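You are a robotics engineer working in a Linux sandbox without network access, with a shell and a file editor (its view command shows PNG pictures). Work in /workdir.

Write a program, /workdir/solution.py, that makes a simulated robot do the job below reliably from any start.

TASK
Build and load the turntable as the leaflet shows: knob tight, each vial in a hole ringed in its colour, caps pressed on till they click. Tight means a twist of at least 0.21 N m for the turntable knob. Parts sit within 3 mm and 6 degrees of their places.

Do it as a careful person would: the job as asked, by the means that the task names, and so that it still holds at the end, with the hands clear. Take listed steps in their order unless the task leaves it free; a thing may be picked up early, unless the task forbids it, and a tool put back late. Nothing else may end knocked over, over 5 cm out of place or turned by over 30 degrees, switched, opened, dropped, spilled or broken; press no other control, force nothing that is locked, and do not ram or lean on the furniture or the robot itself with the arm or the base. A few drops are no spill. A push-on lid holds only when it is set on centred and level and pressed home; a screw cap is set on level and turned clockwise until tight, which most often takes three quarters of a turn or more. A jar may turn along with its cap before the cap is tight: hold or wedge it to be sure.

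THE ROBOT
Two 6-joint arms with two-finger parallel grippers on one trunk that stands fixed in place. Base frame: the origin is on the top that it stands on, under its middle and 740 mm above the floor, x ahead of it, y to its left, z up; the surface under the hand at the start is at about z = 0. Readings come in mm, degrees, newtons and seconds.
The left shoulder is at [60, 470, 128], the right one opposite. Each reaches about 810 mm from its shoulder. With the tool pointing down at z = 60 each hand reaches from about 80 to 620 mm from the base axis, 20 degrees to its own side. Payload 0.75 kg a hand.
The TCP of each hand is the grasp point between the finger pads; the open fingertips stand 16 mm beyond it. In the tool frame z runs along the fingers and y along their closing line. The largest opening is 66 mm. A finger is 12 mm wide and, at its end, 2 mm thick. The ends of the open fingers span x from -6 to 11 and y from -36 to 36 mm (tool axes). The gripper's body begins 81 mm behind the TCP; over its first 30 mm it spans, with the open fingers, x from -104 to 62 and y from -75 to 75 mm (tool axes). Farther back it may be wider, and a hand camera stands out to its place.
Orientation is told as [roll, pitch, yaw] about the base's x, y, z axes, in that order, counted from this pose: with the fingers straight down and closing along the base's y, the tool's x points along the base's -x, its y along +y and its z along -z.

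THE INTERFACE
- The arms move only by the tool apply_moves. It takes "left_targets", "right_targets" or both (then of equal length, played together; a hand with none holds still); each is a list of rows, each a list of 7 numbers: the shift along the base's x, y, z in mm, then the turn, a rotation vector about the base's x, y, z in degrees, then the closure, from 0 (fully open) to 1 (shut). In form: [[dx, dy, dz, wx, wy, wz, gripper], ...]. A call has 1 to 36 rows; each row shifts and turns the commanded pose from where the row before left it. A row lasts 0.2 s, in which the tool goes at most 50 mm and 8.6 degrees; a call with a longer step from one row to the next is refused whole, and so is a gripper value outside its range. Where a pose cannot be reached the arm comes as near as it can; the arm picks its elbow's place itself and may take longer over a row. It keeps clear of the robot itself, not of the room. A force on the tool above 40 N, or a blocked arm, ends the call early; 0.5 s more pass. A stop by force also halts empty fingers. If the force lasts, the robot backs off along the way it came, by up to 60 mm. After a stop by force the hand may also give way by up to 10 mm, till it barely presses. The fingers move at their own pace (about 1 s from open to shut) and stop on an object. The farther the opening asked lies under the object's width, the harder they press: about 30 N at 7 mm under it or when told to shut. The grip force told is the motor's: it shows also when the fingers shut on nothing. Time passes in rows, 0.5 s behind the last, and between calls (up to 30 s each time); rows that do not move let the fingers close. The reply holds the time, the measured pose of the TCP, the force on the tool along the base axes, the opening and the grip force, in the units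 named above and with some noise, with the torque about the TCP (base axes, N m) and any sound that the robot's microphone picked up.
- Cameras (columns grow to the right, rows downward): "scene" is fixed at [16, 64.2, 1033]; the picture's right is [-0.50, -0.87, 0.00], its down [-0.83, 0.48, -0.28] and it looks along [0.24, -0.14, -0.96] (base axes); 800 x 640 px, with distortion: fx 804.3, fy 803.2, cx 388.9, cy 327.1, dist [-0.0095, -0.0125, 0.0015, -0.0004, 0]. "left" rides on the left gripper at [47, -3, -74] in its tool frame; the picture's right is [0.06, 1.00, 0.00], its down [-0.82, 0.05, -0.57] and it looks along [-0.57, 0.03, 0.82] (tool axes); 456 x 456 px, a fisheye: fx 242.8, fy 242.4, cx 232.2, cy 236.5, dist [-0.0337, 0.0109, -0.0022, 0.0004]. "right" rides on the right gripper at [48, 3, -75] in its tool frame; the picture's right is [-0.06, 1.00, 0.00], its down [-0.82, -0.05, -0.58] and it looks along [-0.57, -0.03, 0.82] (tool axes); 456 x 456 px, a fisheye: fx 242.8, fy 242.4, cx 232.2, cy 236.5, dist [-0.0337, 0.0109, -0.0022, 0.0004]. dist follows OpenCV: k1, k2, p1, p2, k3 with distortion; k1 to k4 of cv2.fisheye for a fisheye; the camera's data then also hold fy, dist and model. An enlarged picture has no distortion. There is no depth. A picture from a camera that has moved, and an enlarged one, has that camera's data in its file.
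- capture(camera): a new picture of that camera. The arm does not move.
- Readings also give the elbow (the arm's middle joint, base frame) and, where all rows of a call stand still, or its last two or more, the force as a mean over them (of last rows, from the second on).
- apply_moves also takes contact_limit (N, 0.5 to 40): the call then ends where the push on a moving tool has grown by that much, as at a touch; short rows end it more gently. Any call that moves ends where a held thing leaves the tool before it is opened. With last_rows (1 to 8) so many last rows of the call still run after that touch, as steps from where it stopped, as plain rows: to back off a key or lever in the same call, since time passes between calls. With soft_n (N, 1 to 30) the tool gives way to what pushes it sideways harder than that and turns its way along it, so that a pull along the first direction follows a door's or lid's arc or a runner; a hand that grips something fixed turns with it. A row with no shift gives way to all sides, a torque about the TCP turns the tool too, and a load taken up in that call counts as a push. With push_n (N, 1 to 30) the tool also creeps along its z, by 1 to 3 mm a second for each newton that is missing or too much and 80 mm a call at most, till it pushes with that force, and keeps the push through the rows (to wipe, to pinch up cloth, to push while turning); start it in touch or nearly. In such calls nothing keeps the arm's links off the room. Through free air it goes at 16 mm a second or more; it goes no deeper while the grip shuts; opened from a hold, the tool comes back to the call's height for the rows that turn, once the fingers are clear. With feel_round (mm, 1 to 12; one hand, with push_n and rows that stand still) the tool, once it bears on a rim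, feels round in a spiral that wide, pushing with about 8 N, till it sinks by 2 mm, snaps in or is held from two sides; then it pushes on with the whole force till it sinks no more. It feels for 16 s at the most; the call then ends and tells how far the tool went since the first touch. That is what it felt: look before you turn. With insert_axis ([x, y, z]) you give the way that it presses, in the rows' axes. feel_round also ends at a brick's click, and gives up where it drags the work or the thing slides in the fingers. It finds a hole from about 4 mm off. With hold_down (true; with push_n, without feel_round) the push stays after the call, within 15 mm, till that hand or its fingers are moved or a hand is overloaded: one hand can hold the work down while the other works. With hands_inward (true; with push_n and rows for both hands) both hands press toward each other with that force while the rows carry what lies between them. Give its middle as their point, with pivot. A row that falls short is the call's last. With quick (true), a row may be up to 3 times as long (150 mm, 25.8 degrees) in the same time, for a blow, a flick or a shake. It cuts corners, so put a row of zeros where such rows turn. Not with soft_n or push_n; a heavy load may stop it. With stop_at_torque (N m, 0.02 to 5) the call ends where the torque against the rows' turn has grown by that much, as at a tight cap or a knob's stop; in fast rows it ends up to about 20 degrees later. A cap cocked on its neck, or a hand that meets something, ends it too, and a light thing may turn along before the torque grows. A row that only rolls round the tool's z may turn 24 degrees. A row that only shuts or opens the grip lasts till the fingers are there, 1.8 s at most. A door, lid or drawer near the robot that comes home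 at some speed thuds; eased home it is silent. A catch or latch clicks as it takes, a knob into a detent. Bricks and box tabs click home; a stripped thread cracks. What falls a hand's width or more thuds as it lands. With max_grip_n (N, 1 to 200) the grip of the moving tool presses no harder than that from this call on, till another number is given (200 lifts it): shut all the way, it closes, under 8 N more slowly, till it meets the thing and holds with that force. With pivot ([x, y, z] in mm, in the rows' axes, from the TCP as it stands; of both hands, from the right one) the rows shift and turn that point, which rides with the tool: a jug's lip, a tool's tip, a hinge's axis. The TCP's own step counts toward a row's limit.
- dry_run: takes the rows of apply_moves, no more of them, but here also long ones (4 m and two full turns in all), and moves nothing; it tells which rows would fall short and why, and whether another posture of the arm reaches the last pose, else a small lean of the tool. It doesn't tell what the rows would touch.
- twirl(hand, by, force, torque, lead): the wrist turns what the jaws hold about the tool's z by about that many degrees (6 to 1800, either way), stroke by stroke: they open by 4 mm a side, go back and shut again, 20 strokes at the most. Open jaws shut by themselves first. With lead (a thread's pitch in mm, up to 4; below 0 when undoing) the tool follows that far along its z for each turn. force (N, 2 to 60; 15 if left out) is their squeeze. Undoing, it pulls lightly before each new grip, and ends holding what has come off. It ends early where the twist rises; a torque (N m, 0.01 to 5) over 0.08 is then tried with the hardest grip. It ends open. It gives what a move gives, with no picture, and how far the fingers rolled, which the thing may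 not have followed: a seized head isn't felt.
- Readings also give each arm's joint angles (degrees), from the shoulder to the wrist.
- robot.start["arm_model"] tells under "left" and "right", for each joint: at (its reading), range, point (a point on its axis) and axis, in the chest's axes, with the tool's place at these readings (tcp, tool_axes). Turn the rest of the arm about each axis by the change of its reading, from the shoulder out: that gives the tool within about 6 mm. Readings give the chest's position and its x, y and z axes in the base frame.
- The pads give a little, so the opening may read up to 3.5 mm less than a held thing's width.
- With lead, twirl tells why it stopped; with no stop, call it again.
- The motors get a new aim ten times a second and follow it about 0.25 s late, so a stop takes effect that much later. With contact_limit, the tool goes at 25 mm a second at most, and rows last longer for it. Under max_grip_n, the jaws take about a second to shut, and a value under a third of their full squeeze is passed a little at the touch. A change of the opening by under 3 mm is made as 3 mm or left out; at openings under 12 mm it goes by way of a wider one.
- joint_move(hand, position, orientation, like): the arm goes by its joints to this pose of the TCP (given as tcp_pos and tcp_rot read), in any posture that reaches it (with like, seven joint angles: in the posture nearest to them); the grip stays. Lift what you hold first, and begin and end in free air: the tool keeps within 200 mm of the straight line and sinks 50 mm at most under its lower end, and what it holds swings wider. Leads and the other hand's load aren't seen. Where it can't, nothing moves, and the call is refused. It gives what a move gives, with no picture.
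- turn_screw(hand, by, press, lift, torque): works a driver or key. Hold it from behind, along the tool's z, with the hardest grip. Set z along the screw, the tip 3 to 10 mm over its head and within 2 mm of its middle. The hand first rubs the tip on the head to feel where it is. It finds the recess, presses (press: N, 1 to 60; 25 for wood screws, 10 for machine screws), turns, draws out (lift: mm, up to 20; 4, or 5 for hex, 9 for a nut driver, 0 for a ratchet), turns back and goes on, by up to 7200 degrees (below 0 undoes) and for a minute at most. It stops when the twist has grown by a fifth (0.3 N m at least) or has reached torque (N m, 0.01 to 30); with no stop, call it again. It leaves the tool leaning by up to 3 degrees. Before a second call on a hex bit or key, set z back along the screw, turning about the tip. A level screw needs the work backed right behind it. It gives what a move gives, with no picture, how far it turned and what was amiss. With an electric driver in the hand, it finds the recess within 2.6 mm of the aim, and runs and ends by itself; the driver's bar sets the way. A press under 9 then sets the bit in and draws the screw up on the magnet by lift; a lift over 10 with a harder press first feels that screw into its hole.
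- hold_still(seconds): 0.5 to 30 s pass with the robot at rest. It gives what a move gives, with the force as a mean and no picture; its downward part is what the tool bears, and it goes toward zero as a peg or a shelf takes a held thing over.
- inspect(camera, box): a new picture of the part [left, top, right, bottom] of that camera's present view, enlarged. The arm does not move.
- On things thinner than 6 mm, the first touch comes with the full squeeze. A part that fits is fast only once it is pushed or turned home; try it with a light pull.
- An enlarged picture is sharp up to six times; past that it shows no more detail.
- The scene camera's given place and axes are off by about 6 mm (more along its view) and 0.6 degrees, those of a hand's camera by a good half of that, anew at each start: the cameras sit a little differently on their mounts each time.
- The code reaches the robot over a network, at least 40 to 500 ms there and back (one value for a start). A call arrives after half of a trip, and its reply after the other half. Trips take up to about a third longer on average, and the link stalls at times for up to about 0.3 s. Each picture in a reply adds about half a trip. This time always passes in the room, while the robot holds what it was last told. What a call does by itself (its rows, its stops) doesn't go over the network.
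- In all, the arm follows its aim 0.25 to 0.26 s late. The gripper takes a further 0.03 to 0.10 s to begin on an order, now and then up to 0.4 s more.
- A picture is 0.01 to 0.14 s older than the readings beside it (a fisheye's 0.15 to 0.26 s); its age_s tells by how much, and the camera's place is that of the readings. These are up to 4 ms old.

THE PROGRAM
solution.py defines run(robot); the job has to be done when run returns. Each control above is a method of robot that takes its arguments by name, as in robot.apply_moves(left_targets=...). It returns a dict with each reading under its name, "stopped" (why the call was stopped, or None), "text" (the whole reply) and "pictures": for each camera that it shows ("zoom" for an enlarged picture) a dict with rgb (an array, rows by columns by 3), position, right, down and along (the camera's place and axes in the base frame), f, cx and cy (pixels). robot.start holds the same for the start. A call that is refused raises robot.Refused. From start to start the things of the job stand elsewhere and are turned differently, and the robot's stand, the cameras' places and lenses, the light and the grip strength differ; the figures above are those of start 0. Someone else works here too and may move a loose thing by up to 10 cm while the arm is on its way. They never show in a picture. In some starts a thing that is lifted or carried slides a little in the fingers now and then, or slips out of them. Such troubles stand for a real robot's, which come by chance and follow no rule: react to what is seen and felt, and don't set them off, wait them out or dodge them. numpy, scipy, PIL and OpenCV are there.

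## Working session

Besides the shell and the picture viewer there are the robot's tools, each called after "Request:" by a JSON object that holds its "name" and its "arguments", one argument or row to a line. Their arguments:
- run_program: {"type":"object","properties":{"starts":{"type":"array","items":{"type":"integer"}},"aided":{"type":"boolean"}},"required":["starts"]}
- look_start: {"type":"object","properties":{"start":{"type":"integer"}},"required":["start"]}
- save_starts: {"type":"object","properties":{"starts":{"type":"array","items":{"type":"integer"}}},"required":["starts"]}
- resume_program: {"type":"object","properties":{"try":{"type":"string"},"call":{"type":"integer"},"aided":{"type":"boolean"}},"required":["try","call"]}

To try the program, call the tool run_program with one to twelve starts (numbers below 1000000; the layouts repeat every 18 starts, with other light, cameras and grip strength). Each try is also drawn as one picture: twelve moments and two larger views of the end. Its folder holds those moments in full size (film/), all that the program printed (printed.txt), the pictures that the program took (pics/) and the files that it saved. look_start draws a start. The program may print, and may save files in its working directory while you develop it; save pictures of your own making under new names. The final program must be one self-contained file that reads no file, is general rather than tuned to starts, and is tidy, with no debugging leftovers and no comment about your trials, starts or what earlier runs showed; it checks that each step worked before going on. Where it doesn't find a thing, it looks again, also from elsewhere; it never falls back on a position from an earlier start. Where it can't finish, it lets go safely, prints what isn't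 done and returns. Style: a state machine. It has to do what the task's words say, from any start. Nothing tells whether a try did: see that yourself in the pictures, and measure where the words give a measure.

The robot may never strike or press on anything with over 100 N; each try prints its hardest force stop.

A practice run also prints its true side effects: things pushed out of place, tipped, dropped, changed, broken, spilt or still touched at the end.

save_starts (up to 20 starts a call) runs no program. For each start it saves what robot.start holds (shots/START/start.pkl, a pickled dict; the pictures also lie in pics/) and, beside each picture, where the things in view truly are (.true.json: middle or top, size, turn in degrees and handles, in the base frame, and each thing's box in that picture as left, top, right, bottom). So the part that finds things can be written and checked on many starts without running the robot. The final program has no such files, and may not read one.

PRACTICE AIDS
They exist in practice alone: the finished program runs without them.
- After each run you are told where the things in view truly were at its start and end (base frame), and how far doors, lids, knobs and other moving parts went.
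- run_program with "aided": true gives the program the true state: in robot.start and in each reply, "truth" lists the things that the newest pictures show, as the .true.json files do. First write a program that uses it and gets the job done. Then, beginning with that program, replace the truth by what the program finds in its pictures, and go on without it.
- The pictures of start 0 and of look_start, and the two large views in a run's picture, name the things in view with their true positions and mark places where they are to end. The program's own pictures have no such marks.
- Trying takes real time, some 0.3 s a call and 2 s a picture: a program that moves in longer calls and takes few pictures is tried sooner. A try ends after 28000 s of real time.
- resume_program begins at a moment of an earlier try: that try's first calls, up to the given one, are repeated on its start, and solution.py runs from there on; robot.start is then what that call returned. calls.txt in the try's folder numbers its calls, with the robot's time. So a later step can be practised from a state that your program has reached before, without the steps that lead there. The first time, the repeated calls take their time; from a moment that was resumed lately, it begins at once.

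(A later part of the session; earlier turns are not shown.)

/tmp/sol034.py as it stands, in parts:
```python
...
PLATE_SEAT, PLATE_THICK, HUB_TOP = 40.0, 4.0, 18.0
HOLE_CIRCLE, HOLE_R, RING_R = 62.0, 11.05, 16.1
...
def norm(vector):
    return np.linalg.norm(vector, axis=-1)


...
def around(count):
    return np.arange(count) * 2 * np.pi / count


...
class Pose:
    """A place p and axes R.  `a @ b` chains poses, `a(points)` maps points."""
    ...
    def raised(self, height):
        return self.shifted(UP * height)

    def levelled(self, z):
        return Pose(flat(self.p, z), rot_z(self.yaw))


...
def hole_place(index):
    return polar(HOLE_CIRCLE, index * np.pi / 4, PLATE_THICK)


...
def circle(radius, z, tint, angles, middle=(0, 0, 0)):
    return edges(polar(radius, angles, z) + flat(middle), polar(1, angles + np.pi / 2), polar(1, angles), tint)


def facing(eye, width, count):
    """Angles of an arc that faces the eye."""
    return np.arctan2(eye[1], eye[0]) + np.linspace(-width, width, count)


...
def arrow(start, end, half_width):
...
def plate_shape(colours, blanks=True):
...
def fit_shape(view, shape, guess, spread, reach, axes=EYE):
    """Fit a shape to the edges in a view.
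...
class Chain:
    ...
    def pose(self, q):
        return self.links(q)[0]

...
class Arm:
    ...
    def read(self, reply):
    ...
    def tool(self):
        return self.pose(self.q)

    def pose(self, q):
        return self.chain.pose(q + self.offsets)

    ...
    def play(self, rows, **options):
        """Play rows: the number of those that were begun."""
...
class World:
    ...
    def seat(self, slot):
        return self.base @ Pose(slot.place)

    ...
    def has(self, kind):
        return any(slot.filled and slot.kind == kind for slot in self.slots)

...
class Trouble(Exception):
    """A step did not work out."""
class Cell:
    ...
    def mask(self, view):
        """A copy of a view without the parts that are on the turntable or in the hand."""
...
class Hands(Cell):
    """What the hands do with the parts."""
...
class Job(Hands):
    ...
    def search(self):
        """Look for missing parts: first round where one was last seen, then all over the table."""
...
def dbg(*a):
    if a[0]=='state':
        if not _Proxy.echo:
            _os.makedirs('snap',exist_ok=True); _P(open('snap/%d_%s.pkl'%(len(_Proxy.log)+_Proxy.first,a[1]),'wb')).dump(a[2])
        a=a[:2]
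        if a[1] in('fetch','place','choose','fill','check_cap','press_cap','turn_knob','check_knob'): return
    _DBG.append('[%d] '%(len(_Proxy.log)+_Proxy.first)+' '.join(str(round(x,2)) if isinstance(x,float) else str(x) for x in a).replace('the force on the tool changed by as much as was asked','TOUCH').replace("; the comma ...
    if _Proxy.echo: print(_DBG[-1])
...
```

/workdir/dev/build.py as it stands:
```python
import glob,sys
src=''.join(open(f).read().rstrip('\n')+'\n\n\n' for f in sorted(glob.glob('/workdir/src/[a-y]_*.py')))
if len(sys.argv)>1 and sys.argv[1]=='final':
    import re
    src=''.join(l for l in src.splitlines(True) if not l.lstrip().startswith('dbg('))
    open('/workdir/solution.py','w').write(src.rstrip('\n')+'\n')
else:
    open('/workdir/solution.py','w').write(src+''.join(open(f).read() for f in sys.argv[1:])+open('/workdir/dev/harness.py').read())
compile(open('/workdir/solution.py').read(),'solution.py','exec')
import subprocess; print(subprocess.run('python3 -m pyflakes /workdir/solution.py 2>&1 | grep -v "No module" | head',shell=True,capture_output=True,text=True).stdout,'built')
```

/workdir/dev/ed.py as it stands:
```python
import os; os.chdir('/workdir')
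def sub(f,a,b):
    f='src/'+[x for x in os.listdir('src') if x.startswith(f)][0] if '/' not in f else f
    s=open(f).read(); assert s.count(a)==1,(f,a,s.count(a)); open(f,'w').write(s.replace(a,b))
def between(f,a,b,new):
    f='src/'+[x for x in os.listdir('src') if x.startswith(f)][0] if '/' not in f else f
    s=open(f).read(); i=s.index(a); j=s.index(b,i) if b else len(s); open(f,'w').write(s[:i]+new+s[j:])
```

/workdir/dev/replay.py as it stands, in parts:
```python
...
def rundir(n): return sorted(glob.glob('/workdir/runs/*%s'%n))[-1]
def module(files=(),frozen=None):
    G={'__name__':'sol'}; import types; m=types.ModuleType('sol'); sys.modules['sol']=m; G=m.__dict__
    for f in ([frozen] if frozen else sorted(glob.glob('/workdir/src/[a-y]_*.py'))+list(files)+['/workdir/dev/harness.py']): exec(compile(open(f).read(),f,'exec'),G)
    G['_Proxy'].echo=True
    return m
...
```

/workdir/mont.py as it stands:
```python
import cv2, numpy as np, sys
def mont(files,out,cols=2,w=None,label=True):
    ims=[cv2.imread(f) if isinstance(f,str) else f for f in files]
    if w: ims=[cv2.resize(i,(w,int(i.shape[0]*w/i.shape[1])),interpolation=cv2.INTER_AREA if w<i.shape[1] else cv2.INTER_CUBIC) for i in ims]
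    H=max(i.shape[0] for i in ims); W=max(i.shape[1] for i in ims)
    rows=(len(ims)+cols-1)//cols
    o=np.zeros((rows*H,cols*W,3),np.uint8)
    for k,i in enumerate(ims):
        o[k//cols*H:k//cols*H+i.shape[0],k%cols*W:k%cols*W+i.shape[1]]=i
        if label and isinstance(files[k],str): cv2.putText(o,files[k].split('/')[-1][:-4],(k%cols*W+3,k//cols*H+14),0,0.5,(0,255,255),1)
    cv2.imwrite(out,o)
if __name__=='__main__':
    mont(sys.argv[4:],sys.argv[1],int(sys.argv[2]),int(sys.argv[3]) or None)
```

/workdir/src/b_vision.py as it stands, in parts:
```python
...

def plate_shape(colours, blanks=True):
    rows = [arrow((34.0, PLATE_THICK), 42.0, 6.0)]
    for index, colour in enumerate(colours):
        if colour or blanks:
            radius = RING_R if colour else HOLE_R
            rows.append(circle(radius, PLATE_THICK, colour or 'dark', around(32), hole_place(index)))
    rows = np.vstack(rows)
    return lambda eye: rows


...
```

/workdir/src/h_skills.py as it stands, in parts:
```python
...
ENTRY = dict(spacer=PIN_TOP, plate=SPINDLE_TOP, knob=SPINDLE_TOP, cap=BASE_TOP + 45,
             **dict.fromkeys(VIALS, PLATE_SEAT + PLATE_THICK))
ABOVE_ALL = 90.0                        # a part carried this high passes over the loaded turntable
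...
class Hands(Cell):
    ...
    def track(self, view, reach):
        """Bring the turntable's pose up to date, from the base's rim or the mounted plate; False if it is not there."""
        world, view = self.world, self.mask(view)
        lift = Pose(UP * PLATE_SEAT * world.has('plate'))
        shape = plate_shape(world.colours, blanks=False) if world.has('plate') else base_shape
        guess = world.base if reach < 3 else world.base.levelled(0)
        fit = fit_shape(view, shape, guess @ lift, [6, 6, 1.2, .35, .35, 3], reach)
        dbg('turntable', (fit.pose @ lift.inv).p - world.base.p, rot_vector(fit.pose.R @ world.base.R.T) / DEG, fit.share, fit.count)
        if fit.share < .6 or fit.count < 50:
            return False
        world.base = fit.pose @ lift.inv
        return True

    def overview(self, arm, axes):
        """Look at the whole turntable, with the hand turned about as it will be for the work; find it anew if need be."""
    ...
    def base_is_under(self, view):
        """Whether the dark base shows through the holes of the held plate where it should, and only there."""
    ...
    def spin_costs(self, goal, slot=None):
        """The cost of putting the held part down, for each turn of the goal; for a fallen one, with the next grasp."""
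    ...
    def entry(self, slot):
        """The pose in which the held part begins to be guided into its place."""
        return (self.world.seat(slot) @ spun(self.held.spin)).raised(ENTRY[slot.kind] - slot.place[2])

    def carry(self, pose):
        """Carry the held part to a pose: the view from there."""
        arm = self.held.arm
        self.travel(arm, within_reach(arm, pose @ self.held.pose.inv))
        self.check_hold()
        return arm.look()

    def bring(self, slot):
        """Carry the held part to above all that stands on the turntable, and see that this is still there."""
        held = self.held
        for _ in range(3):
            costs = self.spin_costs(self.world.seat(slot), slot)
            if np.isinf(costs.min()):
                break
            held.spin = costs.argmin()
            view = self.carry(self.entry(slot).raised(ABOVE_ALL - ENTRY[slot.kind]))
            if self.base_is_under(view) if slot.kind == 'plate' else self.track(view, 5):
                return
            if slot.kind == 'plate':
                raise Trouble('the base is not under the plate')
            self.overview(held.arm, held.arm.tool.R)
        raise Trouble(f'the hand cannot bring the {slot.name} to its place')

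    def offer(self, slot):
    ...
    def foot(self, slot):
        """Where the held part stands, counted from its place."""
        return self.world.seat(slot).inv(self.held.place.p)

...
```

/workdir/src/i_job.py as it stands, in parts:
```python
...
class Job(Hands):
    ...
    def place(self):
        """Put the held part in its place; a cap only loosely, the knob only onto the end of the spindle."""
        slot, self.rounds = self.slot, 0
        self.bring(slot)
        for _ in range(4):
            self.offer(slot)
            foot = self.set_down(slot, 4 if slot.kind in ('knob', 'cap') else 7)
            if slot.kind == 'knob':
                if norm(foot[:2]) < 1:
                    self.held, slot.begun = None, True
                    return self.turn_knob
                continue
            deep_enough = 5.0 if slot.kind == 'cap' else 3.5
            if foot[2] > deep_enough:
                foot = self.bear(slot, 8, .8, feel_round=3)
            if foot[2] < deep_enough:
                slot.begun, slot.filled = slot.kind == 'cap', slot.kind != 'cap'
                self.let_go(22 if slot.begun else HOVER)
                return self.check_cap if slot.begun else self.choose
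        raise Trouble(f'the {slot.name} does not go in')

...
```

View /workdir/v/a.png

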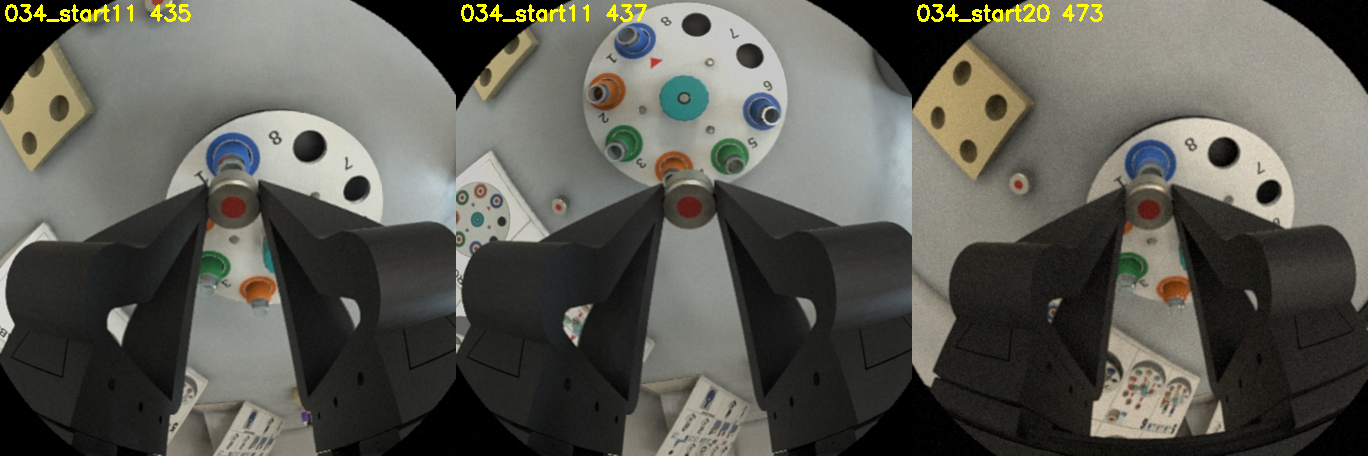

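```bash
cd /workdir; sed -n 330,553p src/b_vision.py; grep -h "turntable \[" runs/034*/dbg.txt runs/025*/dbg.txt | awk '{print $(NF), $(NF-1)}' | sort -n | awk '{printf "%s:%s ", $1,$2} NR>=70{exit}'
```

```text
            slope = np.stack([((view.pixel(points + .01 * axis) - pixels) * normals[found]).sum(1) / .01
                              for axis in EYE], 1)
            jacobian = np.hstack([slope @ axes, np.cross(points - pose.p, slope) @ axes])
            trust = 1 / (1 + (miss / (width * reach)) ** 2) ** 2 / (.4 * reach) ** 2
            drift = np.r_[(pose.p - guess.p) @ axes, rot_vector(pose.R @ guess.R.T) @ axes]
            step = np.linalg.solve(jacobian.T * trust @ jacobian + np.diag(weight),
                                   jacobian.T @ (trust * miss) - weight * drift)
            pose = Pose(pose.p + axes @ step[:3], rot(axes @ step[3:]) @ pose.R)
    share = (np.abs(miss) < .6 * finest).sum() / max(seen.sum(), 1)
    return Fit(pose, share, int(seen.sum()), jacobian.T * trust @ jacobian)


# ---------------------------------------------------------------- finding the two discs

def disc_peaks(values, mask, step, inner, outer, count=3):
    """Chart cells where the mean of the values in one ring most exceeds that in another."""
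    span = np.arange(-int(outer[1] / step), int(outer[1] / step) + 1) * step
    distance = np.hypot(span[:, None], span[None])
    mask = mask.astype(np.float32)
    means, shares = [], []
    for low, high in (inner, outer):
        kernel = ((distance >= low) & (distance < high)).astype(np.float32)
        total, share = (cv2.filter2D(a, -1, kernel / kernel.sum(), borderType=cv2.BORDER_CONSTANT)
                        for a in (values.astype(np.float32) * mask, mask))
        means.append(total / (share + 1e-3))
        shares.append(share)
    score = (means[0] - means[1]) * (shares[0] > .6) * (shares[1] > .45)
    for _ in range(count):
        cell = np.unravel_index(score.argmax(), score.shape)
        if score[cell] <= 0:
            return
        yield cell
        cv2.circle(score, (int(cell[1]), int(cell[0])), int(25 / step), 0, -1)


def arrow_angle(view, pose, radius, z):
    """Direction of the red arrow on a disc, in the disc's frame; None if none shows."""
    angles = around(360)
    points = pose(polar(radius + np.array([[-1.5], [0], [1.5]]), angles, z))
    red = (has_colour(view.sample(view.pixel(points)), 'red', .3) & view.shows(points)).sum(0)
    near = sum(np.roll(red, k) for k in range(-5, 6))
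    if near.max() < 6:
        return None
    peak = angles[near.argmax()]
    offsets = wrap(angles - peak)
    return peak + np.average(offsets, weights=red * (np.abs(offsets) < 12 * DEG))


def search_base(view, middle, half, slack):
    """The base anywhere within `half` of a point; slack: the camera's doubt in degrees."""
    colours, mask, points = view.chart(middle, half + 100, 3.0, BASE_TOP)
    dark = -np.log(colours.max(2) + 20)
    for cell in disc_peaks(dark, mask, 3.0, (50, 78), (88, 104)):
        spread = [20, 20, 3 * slack, slack, slack, .01]
        fit = fit_shape(view, base_rim, Pose(flat(points[cell])), spread, 14)
        angle = arrow_angle(view, fit.pose, 75, BASE_TOP) if fit.share > .7 and fit.count > 65 else None
        if angle is not None:
            fit = fit_shape(view, base_shape, fit.pose @ Pose(R=rot_z(angle)), [20, 20, 20, 9, 9, 5], 1.5)
            if fit.share > .7:
                return fit
    return None


def ring_colours(view, pose):
    """The colour of the ring round each of the eight holes (None for none), or None if unsure."""
    names = []
    for index in range(8):
        points = pose(hole_place(index) + polar(14, around(24)))
        colours = view.sample(view.pixel(points))[view.shows(points)]
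        if len(colours) < 8:
            return None
        votes = {name: has_colour(colours, name, .16).mean() for name in VIALS}
        best = max(votes, key=votes.get)
        names.append(best if votes[best] > .4 else None)
    return names


def search_plate(view, middle, half, slack, z=0.0, colours=None):
    """The plate anywhere within `half` of a point: (fit, ring colours) or None."""
    chart, mask, points = view.chart(middle, half + 100, 2.0, z + PLATE_THICK)
    tinted = sum(has_colour(chart, name) for name in VIALS)
    rings = np.array([hole_place(index) + polar(14, around(10)) for index in range(8)]).reshape(-1, 3)
    turns = np.array([rings @ rot_z(angle).T for angle in around(72)[:9]])
    shifts = np.array(list(itertools.product(np.arange(-9, 10, 3.0), np.arange(-9, 10, 3.0), [0])))
    vivid = cv2.GaussianBlur(np.float32(sum(has_colour(view.image, name) for name in VIALS)), (0, 0), 1)
    spread = [20, 20, 3 * slack, slack, slack, 10]
    for cell in disc_peaks(tinted, mask, 2.0, (46, 78), (84, 100)):
        places = flat(points[cell], z) + shifts
        score = view.sample(view.pixel(places[:, None, None] + turns), vivid).mean(2)
        place, turn = np.unravel_index(score.argmax(), score.shape)
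        pose = Pose(places[place], rot_z(turn * 5 * DEG))
        for reach in (5, 2.5):
            names = ring_colours(view, pose)
            if names and sum(map(bool, names)) > 3:
                pose = fit_shape(view, lambda eye: plate_shape(names)(eye)[18:], pose, spread, reach).pose
        angle = arrow_angle(view, pose, 37, PLATE_THICK)
        if angle is None:
            continue
        pose = pose @ Pose(R=rot_z(round(angle / (np.pi / 4)) * np.pi / 4))
        names = colours or ring_colours(view, pose)
        if names and sorted(filter(None, names)) == sorted(VIALS * 2):
            fit = fit_shape(view, plate_shape(names), pose, [20, 20, 20, 9, 9, 5], 2.5)
            if fit.share > .6 and fit.count > 130:
                return fit, names
    return None


# ---------------------------------------------------------------- finding everything else

def search_leaflet(view, base):
    """The middle of the leaflet's lower edge, x pointing behind it: the nearest long straight edge."""
    depth, width = np.arange(96, 350, 2.0), np.arange(-480, 481, 5.0)
    grid = np.stack(np.broadcast_arrays(depth[:, None], width[None], 0.0), -1)
    found = []
    for angle in np.radians(np.arange(-20, 20.1, .5)):
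        frame = Pose(flat(base), rot_z(angle))
        pixels = view.pixel(frame(grid))
        grey, clear = np.log(view.sample(pixels).mean(2) + 10), view.sample(pixels, view.clear)
        step = cv2.blur((grey[2:] - grey[:-2]) * clear[2:] * clear[:-2], (3, 1))
        support = np.maximum(*(cv2.blur(np.float32(sign * step > .035), (84, 1), borderType=cv2.BORDER_CONSTANT)
                               for sign in (1, -1)))
        found.append((np.sort(support.max(1))[-4:].sum(), frame, support))
    _, frame, support = max(found, key=lambda entry: entry[0])
    rows = np.flatnonzero(support.max(1) > .6)
    if not len(rows):
        return None
    row = rows[0] + support[rows[0]:rows[0] + 3].max(1).argmax()
    return frame @ Pose([depth[row + 1], width[support[row] > support[row].max() - .02].mean(), 0])


# The coloured piece of each small part: colour, from z, to z, radius.
MARKS = dict(spacer=('spacer', 0, 16, 7), knob=('knob', 3, 16, 15.5), cap=('red', 12.7, 12.7, 4.55),
             **{colour: (colour, 12, 29, 10.25) for colour in VIALS})


def blobs(mask):
    """The convex masks of the patches in a mask, with their middles."""
    for contour in cv2.findContours(mask, cv2.RETR_EXTERNAL, cv2.CHAIN_APPROX_SIMPLE)[0]:
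        hull = cv2.convexHull(contour)
        moments = cv2.moments(hull)
        if moments['m00'] >= 8:
            middle = np.array([moments['m10'], moments['m01']]) / moments['m00']
            yield cv2.fillConvexPoly(np.zeros_like(mask), hull, 1), middle


def colour_mask(view, colour):
    return np.uint8(has_colour(view.image, colour, .26)) & view.clear


def steepness(image, blur):
    """The relative change of a picture's colour per pixel."""
    return norm(norm(np.stack(np.gradient(np.log(cv2.GaussianBlur(image, (0, 0), blur) + 20), axis=(0, 1)), -1)))


def grey_mask(view):
    """The sharp edges of things that are neither coloured nor dark."""
    slope = steepness(view.image, .8)
    other = (hue_and_saturation(view.image)[1] > .3) | (view.image.max(2) < .4 * view.level) | (view.clear == 0)
    sharp = np.uint8(slope > max(.055, 4 * np.median(slope))) & ~cv2.dilate(np.uint8(other), np.ones((7, 7)))
    return cv2.morphologyEx(sharp, cv2.MORPH_CLOSE, np.ones((5, 5)))


def search_parts(view, kind):
    """Parts of one kind that stand upright on the bare table: (pose, likeness)."""
    colour, low, high, radius = MARKS[kind]
    for patch, middle in blobs(colour_mask(view, colour)):
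        pose = Pose(flat(view.ground(middle, (low + high) / 2)))
        if view.scale(pose.p) < .6 or view.ray(middle)[2] > -.25:
            continue
        model = view.silhouette(body(kind, pose, low, high, radius))
        overlap = (patch & model).sum() / max((patch | model).sum(), 1)
        if overlap < .4 or patch.sum() > 1.35 * model.sum() or (model & view.clear).sum() < .97 * model.sum():
            continue
        fit = fit_shape(view, SHAPES[kind], pose, [5, 5, .1, .01, .01, .01], 3)
        whole = view.silhouette(body(kind, fit.pose))
        border = cv2.dilate(whole, np.ones((13, 13))) - cv2.dilate(whole, np.ones((7, 7)))
        colours = view.image[(border & view.clear) > 0]
        bare = (hue_and_saturation(colours)[1] < .16) & (colours.max(1) > .5 * view.level)
        if fit.share > .35 and len(bare) and bare.mean() > .55:
            yield fit.pose, (overlap + fit.share) / 2 * bare.mean()


def search_hints(view, kind):
    """The pixels of patches that may be a part of one kind, however it lies."""
    colour, low, high, radius = MARKS[kind]
    sizes = [(colour_mask(view, colour), radius * max(2 * radius, high - low) * 2)]
    for mask, area in sizes + [(grey_mask(view), 330)] * (kind == 'cap'):
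        for patch, middle in blobs(mask):
            scale = view.scale(view.ground(middle, 10))
            if scale > .7 and view.ray(middle)[2] < -.45 and .3 < patch.sum() / scale ** 2 / area < 2.6:
                yield middle


def fit_resting(view, kind, posture, spot):
    """Fit a part that rests some millimetres from a spot."""
    shape, spread = resting_shape(kind, posture), [5, 5, .8, .01, .01, 15 if posture == LYING else .01]
    shifts = np.array(list(itertools.product(range(-9, 10), range(-9, 10), [0])))
    points = spot(shape(spot.inv(view.camera.p))[:, :3])
    shift = shifts[view.sample(view.pixel(points + shifts[:, None]), view.edginess).mean(1).argmax()]
    return max(fit_shape(view, shape, spot, spread, 4), fit_shape(view, shape, spot.shifted(shift), spread, 1.2),
               key=lambda fit: fit.share)


def recognise(view, kind, point, level):
    """How the part that shows at a point rests on a level: (fit of the spot under it, posture)."""
    ways = [(UPRIGHT, 0)] + [(INVERTED, 0)] * (kind != 'spacer')
    ways += [(LYING, yaw) for yaw in around(20)[:10 if kind == 'spacer' else 20]]
    fits = []
    for posture, yaw in ways:
        spot = flat(view.ground(view.pixel(point), level + middle_height(kind, posture)), level)
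        fits.append((fit_resting(view, kind, posture, Pose(spot, rot_z(yaw))), posture))
    return max(fits, key=lambda entry: entry[0].share * min(1, entry[0].count / 40))


def search_wood(view):
    """Points on the vial rack, or on anything else that is large and wooden."""
    colours, mask, points = view.chart(view.camera.p, 240, 4.0, 18.0)
    wood = cv2.morphologyEx(np.uint8(has_colour(colours, 'spacer') & mask), cv2.MORPH_CLOSE, np.ones((3, 3)))
    contours = [cv2.convexHull(c) for c in cv2.findContours(wood, cv2.RETR_EXTERNAL, cv2.CHAIN_APPROX_SIMPLE)[0]
                if cv2.contourArea(c) > 130]
    wood = cv2.erode(cv2.drawContours(np.zeros_like(wood), contours, -1, 1, -1), np.ones((3, 3)))
    return points[wood > 0]


-0.0]:-72.6 0.2]:-2.9 32:0.94 41:1.0 41:1.0 42:0.88 42:0.93 42:0.95 42:0.98 42:0.98 42:0.98 43:0.86 43:0.86 43:0.91 43:0.91 43:0.91 43:0.93 43:0.93 43:0.93 43:0.95 43:0.95 43:0.95 43:0.95 43:0.95 43:0.98 44:0.75 44:0.84 44:0.84 44:0.86 44:0.86 44:0.89 44:0.89 44:0.89 44:0.91 44:0.91 44:0.91 44:0.93 44:0.93 44:0.95 44:0.95 44:0.95 44:0.95 44:0.98 45:0.91 45:0.93 45:0.96 45:0.96 45:0.96 45:0.96 45:0.96 45:0.98 46:0.89 46:0.91 46:0.93 46:0.96 46:1.0 47:0.89 48:0.85 49:0.88 52:0.98 53:0.94 54:0.89 55:0.95 55:1.0 57:0.91 57:0.93 58:0.97 61:0.93 61:0.95 61:0.97 
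```

```bash
cd /workdir; for r in 034_start19 034_start22 034_start18 034_start20; do echo $r; grep -E "search turntable|turntable \[" runs/$r/dbg.txt | python3 -c "
import sys,re
for l in sys.stdin:
    m=re.search(r'turntable \[([^\]]*)\]',l)
    if not m: print(l[:100].strip()); continue
    v=[float(x) for x in m[1].split()]
    if 'search' in l or (v[0]**2+v[1]**2)**.5>2.2: print(l[:100].strip())
"; done; grep -E "twist|stroke" runs/034_start22/dbg.txt | cut -c1-130
```

```text
034_start19
[82] turntable [ 2.5  0.8 -0.2] [-0.0 -0.0  0.0] 0.0 104
[84] turntable [ 4.6 -2.3 -0.2] [-0.0 -0.0 -0.1] 0.0 130
[84] search turntable [293.9  -2.9   0.2]
[210] turntable [-2.2  4.4  1.0] [-0.3  0.0 -6.4] 0.89 129
034_start22
[197] turntable [-3.2 -5.8 -0.0] [ 0.0 -0.0  0.5] 0.93 159
[205] turntable [-2.8 -4.6 -0.4] [ 0.0 -0.0 -0.0] 0.14 159
[205] turntable [-4.0 -6.1 -0.1] [-0.0  0.0  0.1] 0.93 157
034_start18
034_start20
[219] stroke 0.03 31.0 [-0.5 -0.0 25.9] 
[229] stroke 0.02 29.7 [-0.1 -0.2 28.0] 
[238] stroke 0.04 30.7 [ 0.1  0.4 27.0] 
[246] stroke 0.06 30.4 [ 0.1 -1.6 27.5] 
[257] stroke 0.01 29.7 [ 0.2 -0.4 26.5] 
[265] stroke 0.01 30.7 [ 0.6 -1.2 27.0] 
[274] stroke 0.03 30.4 [ 0.2  0.3 22.7] 
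[284] stroke 0.07 29.7 [ 0.2 -0.8 21.2] 
[293] stroke -0.21 31.0 [ 0.1 -1.1 23.8] stopped in row 15: the torque grew by the amount asked
[294] twist 0.08   [ 0.5 -0.7 23.3] 31.0
[295] twist 0.14   [ 0.4 -0.5 22.4] 30.7
[296] twist 0.05   [ 0.3 -0.5 21.3] 30.7
[297] twist -0.05   [ 0.6 -0.0 20.1] 30.0
[306] stroke -0.2 29.4 [-1.2 -1.3 23.2] stopped in row 3: the torque grew by the amount asked
[307] twist 0.18   [-0.9 -0.9 22.9] 29.4
[308] twist 0.31   [-0.6 -0.7 22.7] 29.7
[309] twist 0.34   [-0.5 -0.6 22.4] 29.7
[310] twist 0.37   [-0.6 -0.6 22.2] 29.7
```

```bash
cd /workdir; grep -E "^\[(1[5-9][0-9]|20[0-9]|21[0-9])\]" runs/034_start22/dbg.txt | cut -c1-150 | tail -62; echo; grep -E "^\[(19[5-9]|20[0-9]|21[0-2])\]" runs/034_start19/dbg.txt | cut -c1-150 | head -30
```

```text
[150] gripped 28.7 26.0
[153] under 44 44 6 73
[155] hold [-0.0  0.0  0.1] [-0.0 -0.5 -0.3] 0.87 189
[155] align [-1.8 -2.1] 0.87 13.36
[156] align [0.1 0.3] 0.72 3.91
[157] entry [ 0.7 -0.6 27.2]  [-0.6  2.7 -0.8]
[158] bear 7 [-0.2  0.5  0.3]  [-0.2  2.5  5.0] 
[160] state relay
[160] == relay knob knob left 0.0 [215.8 231.1  -0.0] [305.0  55.0   0.0]
[160] state salvage
[163] examine knob [215.8 231.1   8.0] 0 0.85 92 [216.7 230.4  -0.1] -0.0
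[166] settle [0.4 0.1 0.0]
[167] gripped 30.0 25.9
[168] state put_aside
[171] hold [-1.5  0.0  1.1] [-0.1  1.6  0.0] 0.8 70
[173] stood [-0.6 -2.4  0.9] 0.37
[175] == knob right 0.0 0.0 [304.4  52.6   0.0]
[179] examine knob [304.4  52.6   8.0] 0 0.84 92 [305.0  51.9  -0.1] -0.0
[182] settle [0.4 0.2 0.0]
[183] gripped 31.0 26.6
[186] turntable [ 0.6 -0.5  1.2] [ 0.0 -0.1 -0.3] 0.91 160
[189] hold [-0.4  0.5  0.7] [-0.6  0.9 -0.0] 0.85 72
[189] turntable [ 0.1 -0.1  0.1] [-0.0 -0.0  0.0] 0.94 162
[189] align [2.1 0.7] 2.52 13.07
[190] align [-0.2 -0.3] 0.3 10.22
[191] align [0.8 0.9] 0.48 4.41
[192] align [-0.2 -0.1] 0.3 1.51
[193] entry [-0.6 -0.5 11.2]  [-1.1 -0.7  2.4]
[194] bear 4 [ 0.5 -0.9  8.5]  [-1.0 -2.2  6.6] 
[197] hold [-0.8  0.0 -0.1] [-0.0  0.6 -0.0] 0.85 71
[197] turntable [-3.2 -5.8 -0.0] [ 0.0 -0.0  0.5] 0.93 159
[197] align [-2.6 -3.1] 2.23 13.13
[198] align [-0.1 -0.9] 0.2 9.16
[199] align [-0.7  0.7] 0.31 5.0
[200] align [0.2 0.4] 0.31 4.11
[201] entry [1.3 0.4 8.9]  [1.3 1.1 5.0]
[202] bear 4 [1.3 0.4 8.9]  [0.7 2.3 5.4] 
[205] hold [ 0.1 -0.1 -0.9] [ 0.1  0.2 -0.0] 0.89 71
[205] turntable [-2.8 -4.6 -0.4] [ 0.0 -0.0 -0.0] 0.14 159
[205] turntable [-4.0 -6.1 -0.1] [-0.0  0.0  0.1] 0.93 157
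[205] align [-2.3 -4.2] 2.21 13.27
[206] align [-0.2  0.5] 0.49 9.55
[207] align [0.6 0.4] 0.36 3.75
[208] align [0.6 0.6] 0.51 3.24
[209] align [0.6 0.6] 0.43 3.04
[210] align [-0.8 -0.7] 0.78 1.86
[211] align [-0.8  1.0] 0.63 1.6
[212] align [ 0.8 -0.4] 0.61 0.64
[213] align [-0.2 -1.0] 0.46 12.03
[214] align [-1.2 -0.7] 0.45 4.6
[216] entry [0.3 0.0 8.4]  [0.5 1.3 6.5]
[217] bear 4 [ 0.3 -0.0  8.4]  [1.0 2.3 4.6] 
[219] stroke 0.03 31.0 [-0.5 -0.0 25.9] 

[195] entry [ 0.7  1.2 12.2]  [-3.1  4.7  4.9]
[196] bear 4 [ 0.6  1.4 12.3]  [-2.5  4.8  3.9] 
[199] hold [-0.0 -0.0  0.1] [ 0.1  0.4 -0.0] 0.83 70
[199] turntable [-0.1 -0.3 -0.1] [ 0.0 -0.1  0.0] 0.88 123
[199] align [ 0.6 -1.5] 1.97 13.15
[200] align [ 0.8 -0.3] 0.24 6.06
[201] align [ 0.7 -0.4] 0.22 6.45
[202] align [-0.9 -0.0] 0.59 5.48
[203] align [-0.4 -0.5] 0.55 5.19
[204] align [1.1 0.4] 0.54 5.49
[205] align [-0.2 -0.4] 0.36 6.77
[206] entry [-0.2 -1.2  9.0]  [-1.3  3.8  6.4]
[207] bear 4 [-0.2 -1.2  9.0]  [-2.8  3.2  5.1] 
[210] hold [ 0.6  0.1 -1.2] [ 0.1  0.9 -0.0] 0.8 70
[210] turntable [-0.1  1.9  0.8] [-0.0  0.0 -2.8] 0.16 126
[210] turntable [-2.2  4.4  1.0] [-0.3  0.0 -6.4] 0.89 129
[210] align [-2.7  4.6] 7.24 14.95
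[211] align [ 0.9 -0.6] 0.34 5.52
[212] align [-0.7 -1.2] 0.41 5.81
```

```bash
cd /workdir; python3 - <<'E'
import glob,re
for f in sorted(glob.glob('runs/0[23]*/dbg.txt')):
    L=open(f).read().split('\n')
    on=False; out=[]
    for i,l in enumerate(L):
        if '== ' in l: on=bool(re.search(r'== knob',l))
        if on and 'bear 4' in l: out.append(re.search(r'bear 4 (\[[^\]]*\])',l)[1])
        if on and 'stroke' in l: out.append('S')
        if on and 'TROUBLE' in l: out.append('T')
    if out: print(f[5:-8],' '.join(out))
E
```

```text
021_start1 [0.8 0.0 8.7] S S S S S S S S S
021_start12 [-0.4 -0.2  8.6] S S S S S S S S S S S S S S T T T
021_start5 [ 0.9 -0.7  8.9] T [-0.7 -0.0  8.2] S S S S S S S S S
021_start7 [-1.0 -1.5 12.6] [1.1 0.4 8.8] [-0.1  1.0  8.9] S S S S S S S S S
022_start12 [-0.1 -0.1  8.6] S S S S S S S S S
022_start14 [0.2 0.2 8.3] S S S S S S S S S
022_start3 [-0.3  2.3 12.2] [-0.2 -0.9  8.3] S S S S S S S S S
022_start5 [-0.2 -0.8  8.1] S S S S S S S S S
025_start15 [-0.1  0.9  8.4] S S S S S S S S S S
025_start16 [ 0.4 -0.3  9.1] S S S S S S S S S
025_start8 [0.3 0.5 9.0] S S S S S S S S S
031_start8 [0.6 0.1 8.4] S S S S S S S S S
033_start16 [ 0.7 -0.1  8.2] S S S S S S S S S S
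034_start11 [-0.5 -0.6  8.3] S S S S S S S S S
034_start18 [ 0.3 -1.1 10.2] [ 0.4 -0.2  8.1] S S S S S S S S S
034_start19 [ 0.6  1.4 12.3] [-0.2 -1.2  9.0] [ 0.0 -0.9  8.2] S S S S S S S S S
034_start20 [-0.1 -0.7  8.6] S S S S S S S S S
034_start21 [-0.7 -0.4  8.6] S S S S S S S S S
034_start22 [ 0.5 -0.9  8.5] [1.3 0.4 8.9] [ 0.3 -0.0  8.4] S S S S S S S S S S
```

```bash
cd /workdir/dev; cat > /tmp/e.py <<'E'
from ed import *
sub('b_vision','''def plate_shape(colours, blanks=True):
    rows = [arrow((34.0, PLATE_THICK), 42.0, 6.0)]
    for index, colour in enumerate(colours):
        if colour or blanks:
            radius = RING_R if colour else HOLE_R
            rows.append(circle(radius, PLATE_THICK, colour or 'dark', around(32), hole_place(index)))
    rows = np.vstack(rows)
    return lambda eye: rows
''','''def plate_shape(colours, mounted=False):
    """The arrow, the rings and the blank holes; over the dark base, only the near edge of a hole shows well."""
    def shape(eye):
        rows = [arrow((34.0, PLATE_THICK), 42.0, 6.0)]
        for index, colour in enumerate(colours):
            middle = hole_place(index)
            angles = facing(eye - middle, 1.3, 14) if mounted and not colour else around(32)
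            rows.append(circle(RING_R if colour else HOLE_R, PLATE_THICK, colour or 'dark', angles, middle))
        return np.vstack(rows)
    return shape
''')
sub('h_skills',"plate_shape(world.colours, blanks=False)","plate_shape(world.colours, mounted=True)")
sub('h_skills',"if fit.share < .6 or fit.count < 50:","if fit.share < (.6 if fit.count > 50 else .75) or fit.count < 30:")
sub('h_skills','''        for _ in range(3):
            costs = self.spin_costs(self.world.seat(slot), slot)
            if np.isinf(costs.min()):
                break
            held.spin = costs.argmin()
            view = self.carry(self.entry(slot).raised(ABOVE_ALL - ENTRY[slot.kind]))
            if self.base_is_under(view) if slot.kind == 'plate' else self.track(view, 5):
                return
            if slot.kind == 'plate':
                raise Trouble('the base is not under the plate')
            self.overview(held.arm, held.arm.tool.R)
        raise Trouble(f'the hand cannot bring the {slot.name} to its place')
''','''        for overviews in range(3):
            costs = self.spin_costs(self.world.seat(slot), slot)
            if np.isinf(costs.min()):
                raise Trouble(f'the hand cannot bring the {slot.name} to its place')
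            held.spin = costs.argmin()
            view = self.carry(self.entry(slot).raised(ABOVE_ALL - ENTRY[slot.kind]))
            if self.base_is_under(view) if slot.kind == 'plate' else self.track(view, 5) or overviews == 2:
                return
            if slot.kind == 'plate':
                raise Trouble('the base is not under the plate')
            self.overview(held.arm, held.arm.tool.R)
''')
sub('i_job',"if norm(foot[:2]) < 1:","if norm(foot[:2]) < (1.6 if foot[2] < 9.3 else 1.0):")
E
PYTHONPATH=. python3 /tmp/e.py; cat replay.py | head -70; grep -n "blanks" ../src/*.py
```

```text
"""replay logged replies through the current code: replay(run_dir, extra_files, hook)"""
import glob,pickle,sys,os,cv2,numpy as np
sys.path.insert(0,'/workdir')
from mont import mont
class Done(BaseException): pass
class Fake:
    class Refused(Exception): pass
    def __init__(s,d):
        s.d=d; s.start,s.log=pickle.load(open(d+'/calls.pkl','rb')); s.i=0; s.stop=10**9
        s.pics=sorted((f for f in glob.glob(d+'/pics/*.png') if not os.path.basename(f).startswith('000_')),key=lambda f:int(os.path.basename(f).split('_')[0]))
        s.pic={}; k=len(s.pics)-sum(isinstance(r,dict) and bool(r['pictures']) for n,kw,r in s.log)
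        for i,(n,kw,r) in enumerate(s.log):
            if isinstance(r,dict) and r['pictures']: s.pic[i]=s.pics[k]; k+=1
    def reply(s,i):
        r=s.log[i][2]
        if isinstance(r,str): raise s.Refused(r)
        r=dict(r); r['pictures']={k:dict(p,rgb=cv2.imread(s.pic[i])[...,::-1].copy()) for k,p in r['pictures'].items()}
        return r
    def __getattr__(s,n):
        def g(**k):
            if s.i>=min(len(s.log),s.stop): raise Done
            if s.log[s.i][0]!=n: print('DIVERGED at',s.i,n,s.log[s.i][0]); raise Done
            s.i+=1; return s.reply(s.i-1)
        return g
def rundir(n): return sorted(glob.glob('/workdir/runs/*%s'%n))[-1]
def module(files=(),frozen=None):
    G={'__name__':'sol'}; import types; m=types.ModuleType('sol'); sys.modules['sol']=m; G=m.__dict__
    for f in ([frozen] if frozen else sorted(glob.glob('/workdir/src/[a-y]_*.py'))+list(files)+['/workdir/dev/harness.py']): exec(compile(open(f).read(),f,'exec'),G)
    G['_Proxy'].echo=True
    return m
def play(m,d,stop=10**9,echo=False):
    f=Fake(d); f.stop=stop; m._Proxy.log.clear(); m._DBG.clear()
    if not echo: m.dbg=lambda *a:None
    try: m.run(f)
    except Done: pass
    return f
def truth(d):
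    s=int(d.split('start')[-1])%18; T={}
    for f in glob.glob('/workdir/shots/%d/pics/*.true.json'%s):
        import json; j=json.load(open(f)); j=j if isinstance(j,list) else j.get('things',j)
        for t in j: T[(t['name'],tuple(t['centre']))]=t
    return T
def snap(m,run,name):
    f=Fake(rundir(run)); u=m._U(open(sorted(glob.glob(f.d+'/snap/%s*.pkl'%name))[0],'rb')); u.robot=m._Proxy(f); return u.load()
```

```bash
cd /workdir/dev; cat > t31.py <<'E'
import sys,numpy as np,replay as R
new=R.module(); ps=new.plate_shape
m=R.module(frozen='/tmp/sol034.py')
old=m.Hands.track; rows=[]
def track(self,view,reach):
    w=self.world
    if w.has('plate'):
        v=self.mask(view); lift=m.Pose(m.UP*40); g=(w.base if reach<3 else w.base.levelled(0))@lift
        a=m.fit_shape(v,m.plate_shape(w.colours,blanks=False),g,[6,6,1.2,.35,.35,3],reach)
        b=m.fit_shape(v,ps(w.colours,True),g,[6,6,1.2,.35,.35,3],reach)
        p=self.slot.place*[1,1,0]
        rows.append([a.count,a.share,b.count,b.share,*(b.pose(p)-a.pose(p))])
    return old(self,view,reach)
m.Hands.track=track
R.play(m,R.rundir(sys.argv[1]))
r=np.array(rows); np.set_printoptions(precision=2,suppress=True)
for lo,hi in((0,50),(50,90),(90,300)):
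    s=r[(r[:,0]>=lo)&(r[:,0]<hi)&(r[:,1]>.5)]
    if len(s): print(lo,len(s),'mean',s.mean(0),'min',s.min(0)[:4],'maxabs',np.abs(s[:,4:]).max(0))
E
(timeout 500 python3 t31.py 034_start20 2>&1 | grep -v "^place\|^fetch" | tail -5) & (timeout 500 python3 t31.py 034_start18 2>&1 | grep -v "^place\|^fetch"| tail -5); wait
```

```text
calls 666 real 41
0 3 mean [38.00  0.98 53.67  0.96  0.05  0.01  0.27] min [32.00  0.94 46.00  0.93] maxabs [0.07 0.02 0.40]
50 18 mean [76.50  0.97 92.83  0.97 -0.01  0.00  0.04] min [55.00  0.94 66.00  0.94] maxabs [0.06 0.01 0.36]
90 33 mean [137.21   0.96 151.15   0.96   0.00   0.00   0.01] min [ 94.00   0.88 105.00   0.89] maxabs [0.01 0.02 0.09]

calls 917 real 64
0 27 mean [44.04  0.90 72.15  0.90 -0.13 -0.05  0.42] min [42.00  0.75 71.00  0.77] maxabs [0.20 0.10 0.62]
50 7 mean [71.29  0.95 99.00  0.94 -0.05 -0.03  0.18] min [52.00  0.91 79.00  0.92] maxabs [0.14 0.06 0.50]
90 63 mean [128.84   0.89 151.84   0.88  -0.11  -0.02   0.25] min [95.00  0.83 95.00  0.79] maxabs [0.29 0.18 0.64]
```

```bash
cd /workdir; python3 dev/build.py && python3 -c "import ast;ast.parse(open('solution.py').read())" && cp solution.py /tmp/sol035.py
```

```text
 built
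```

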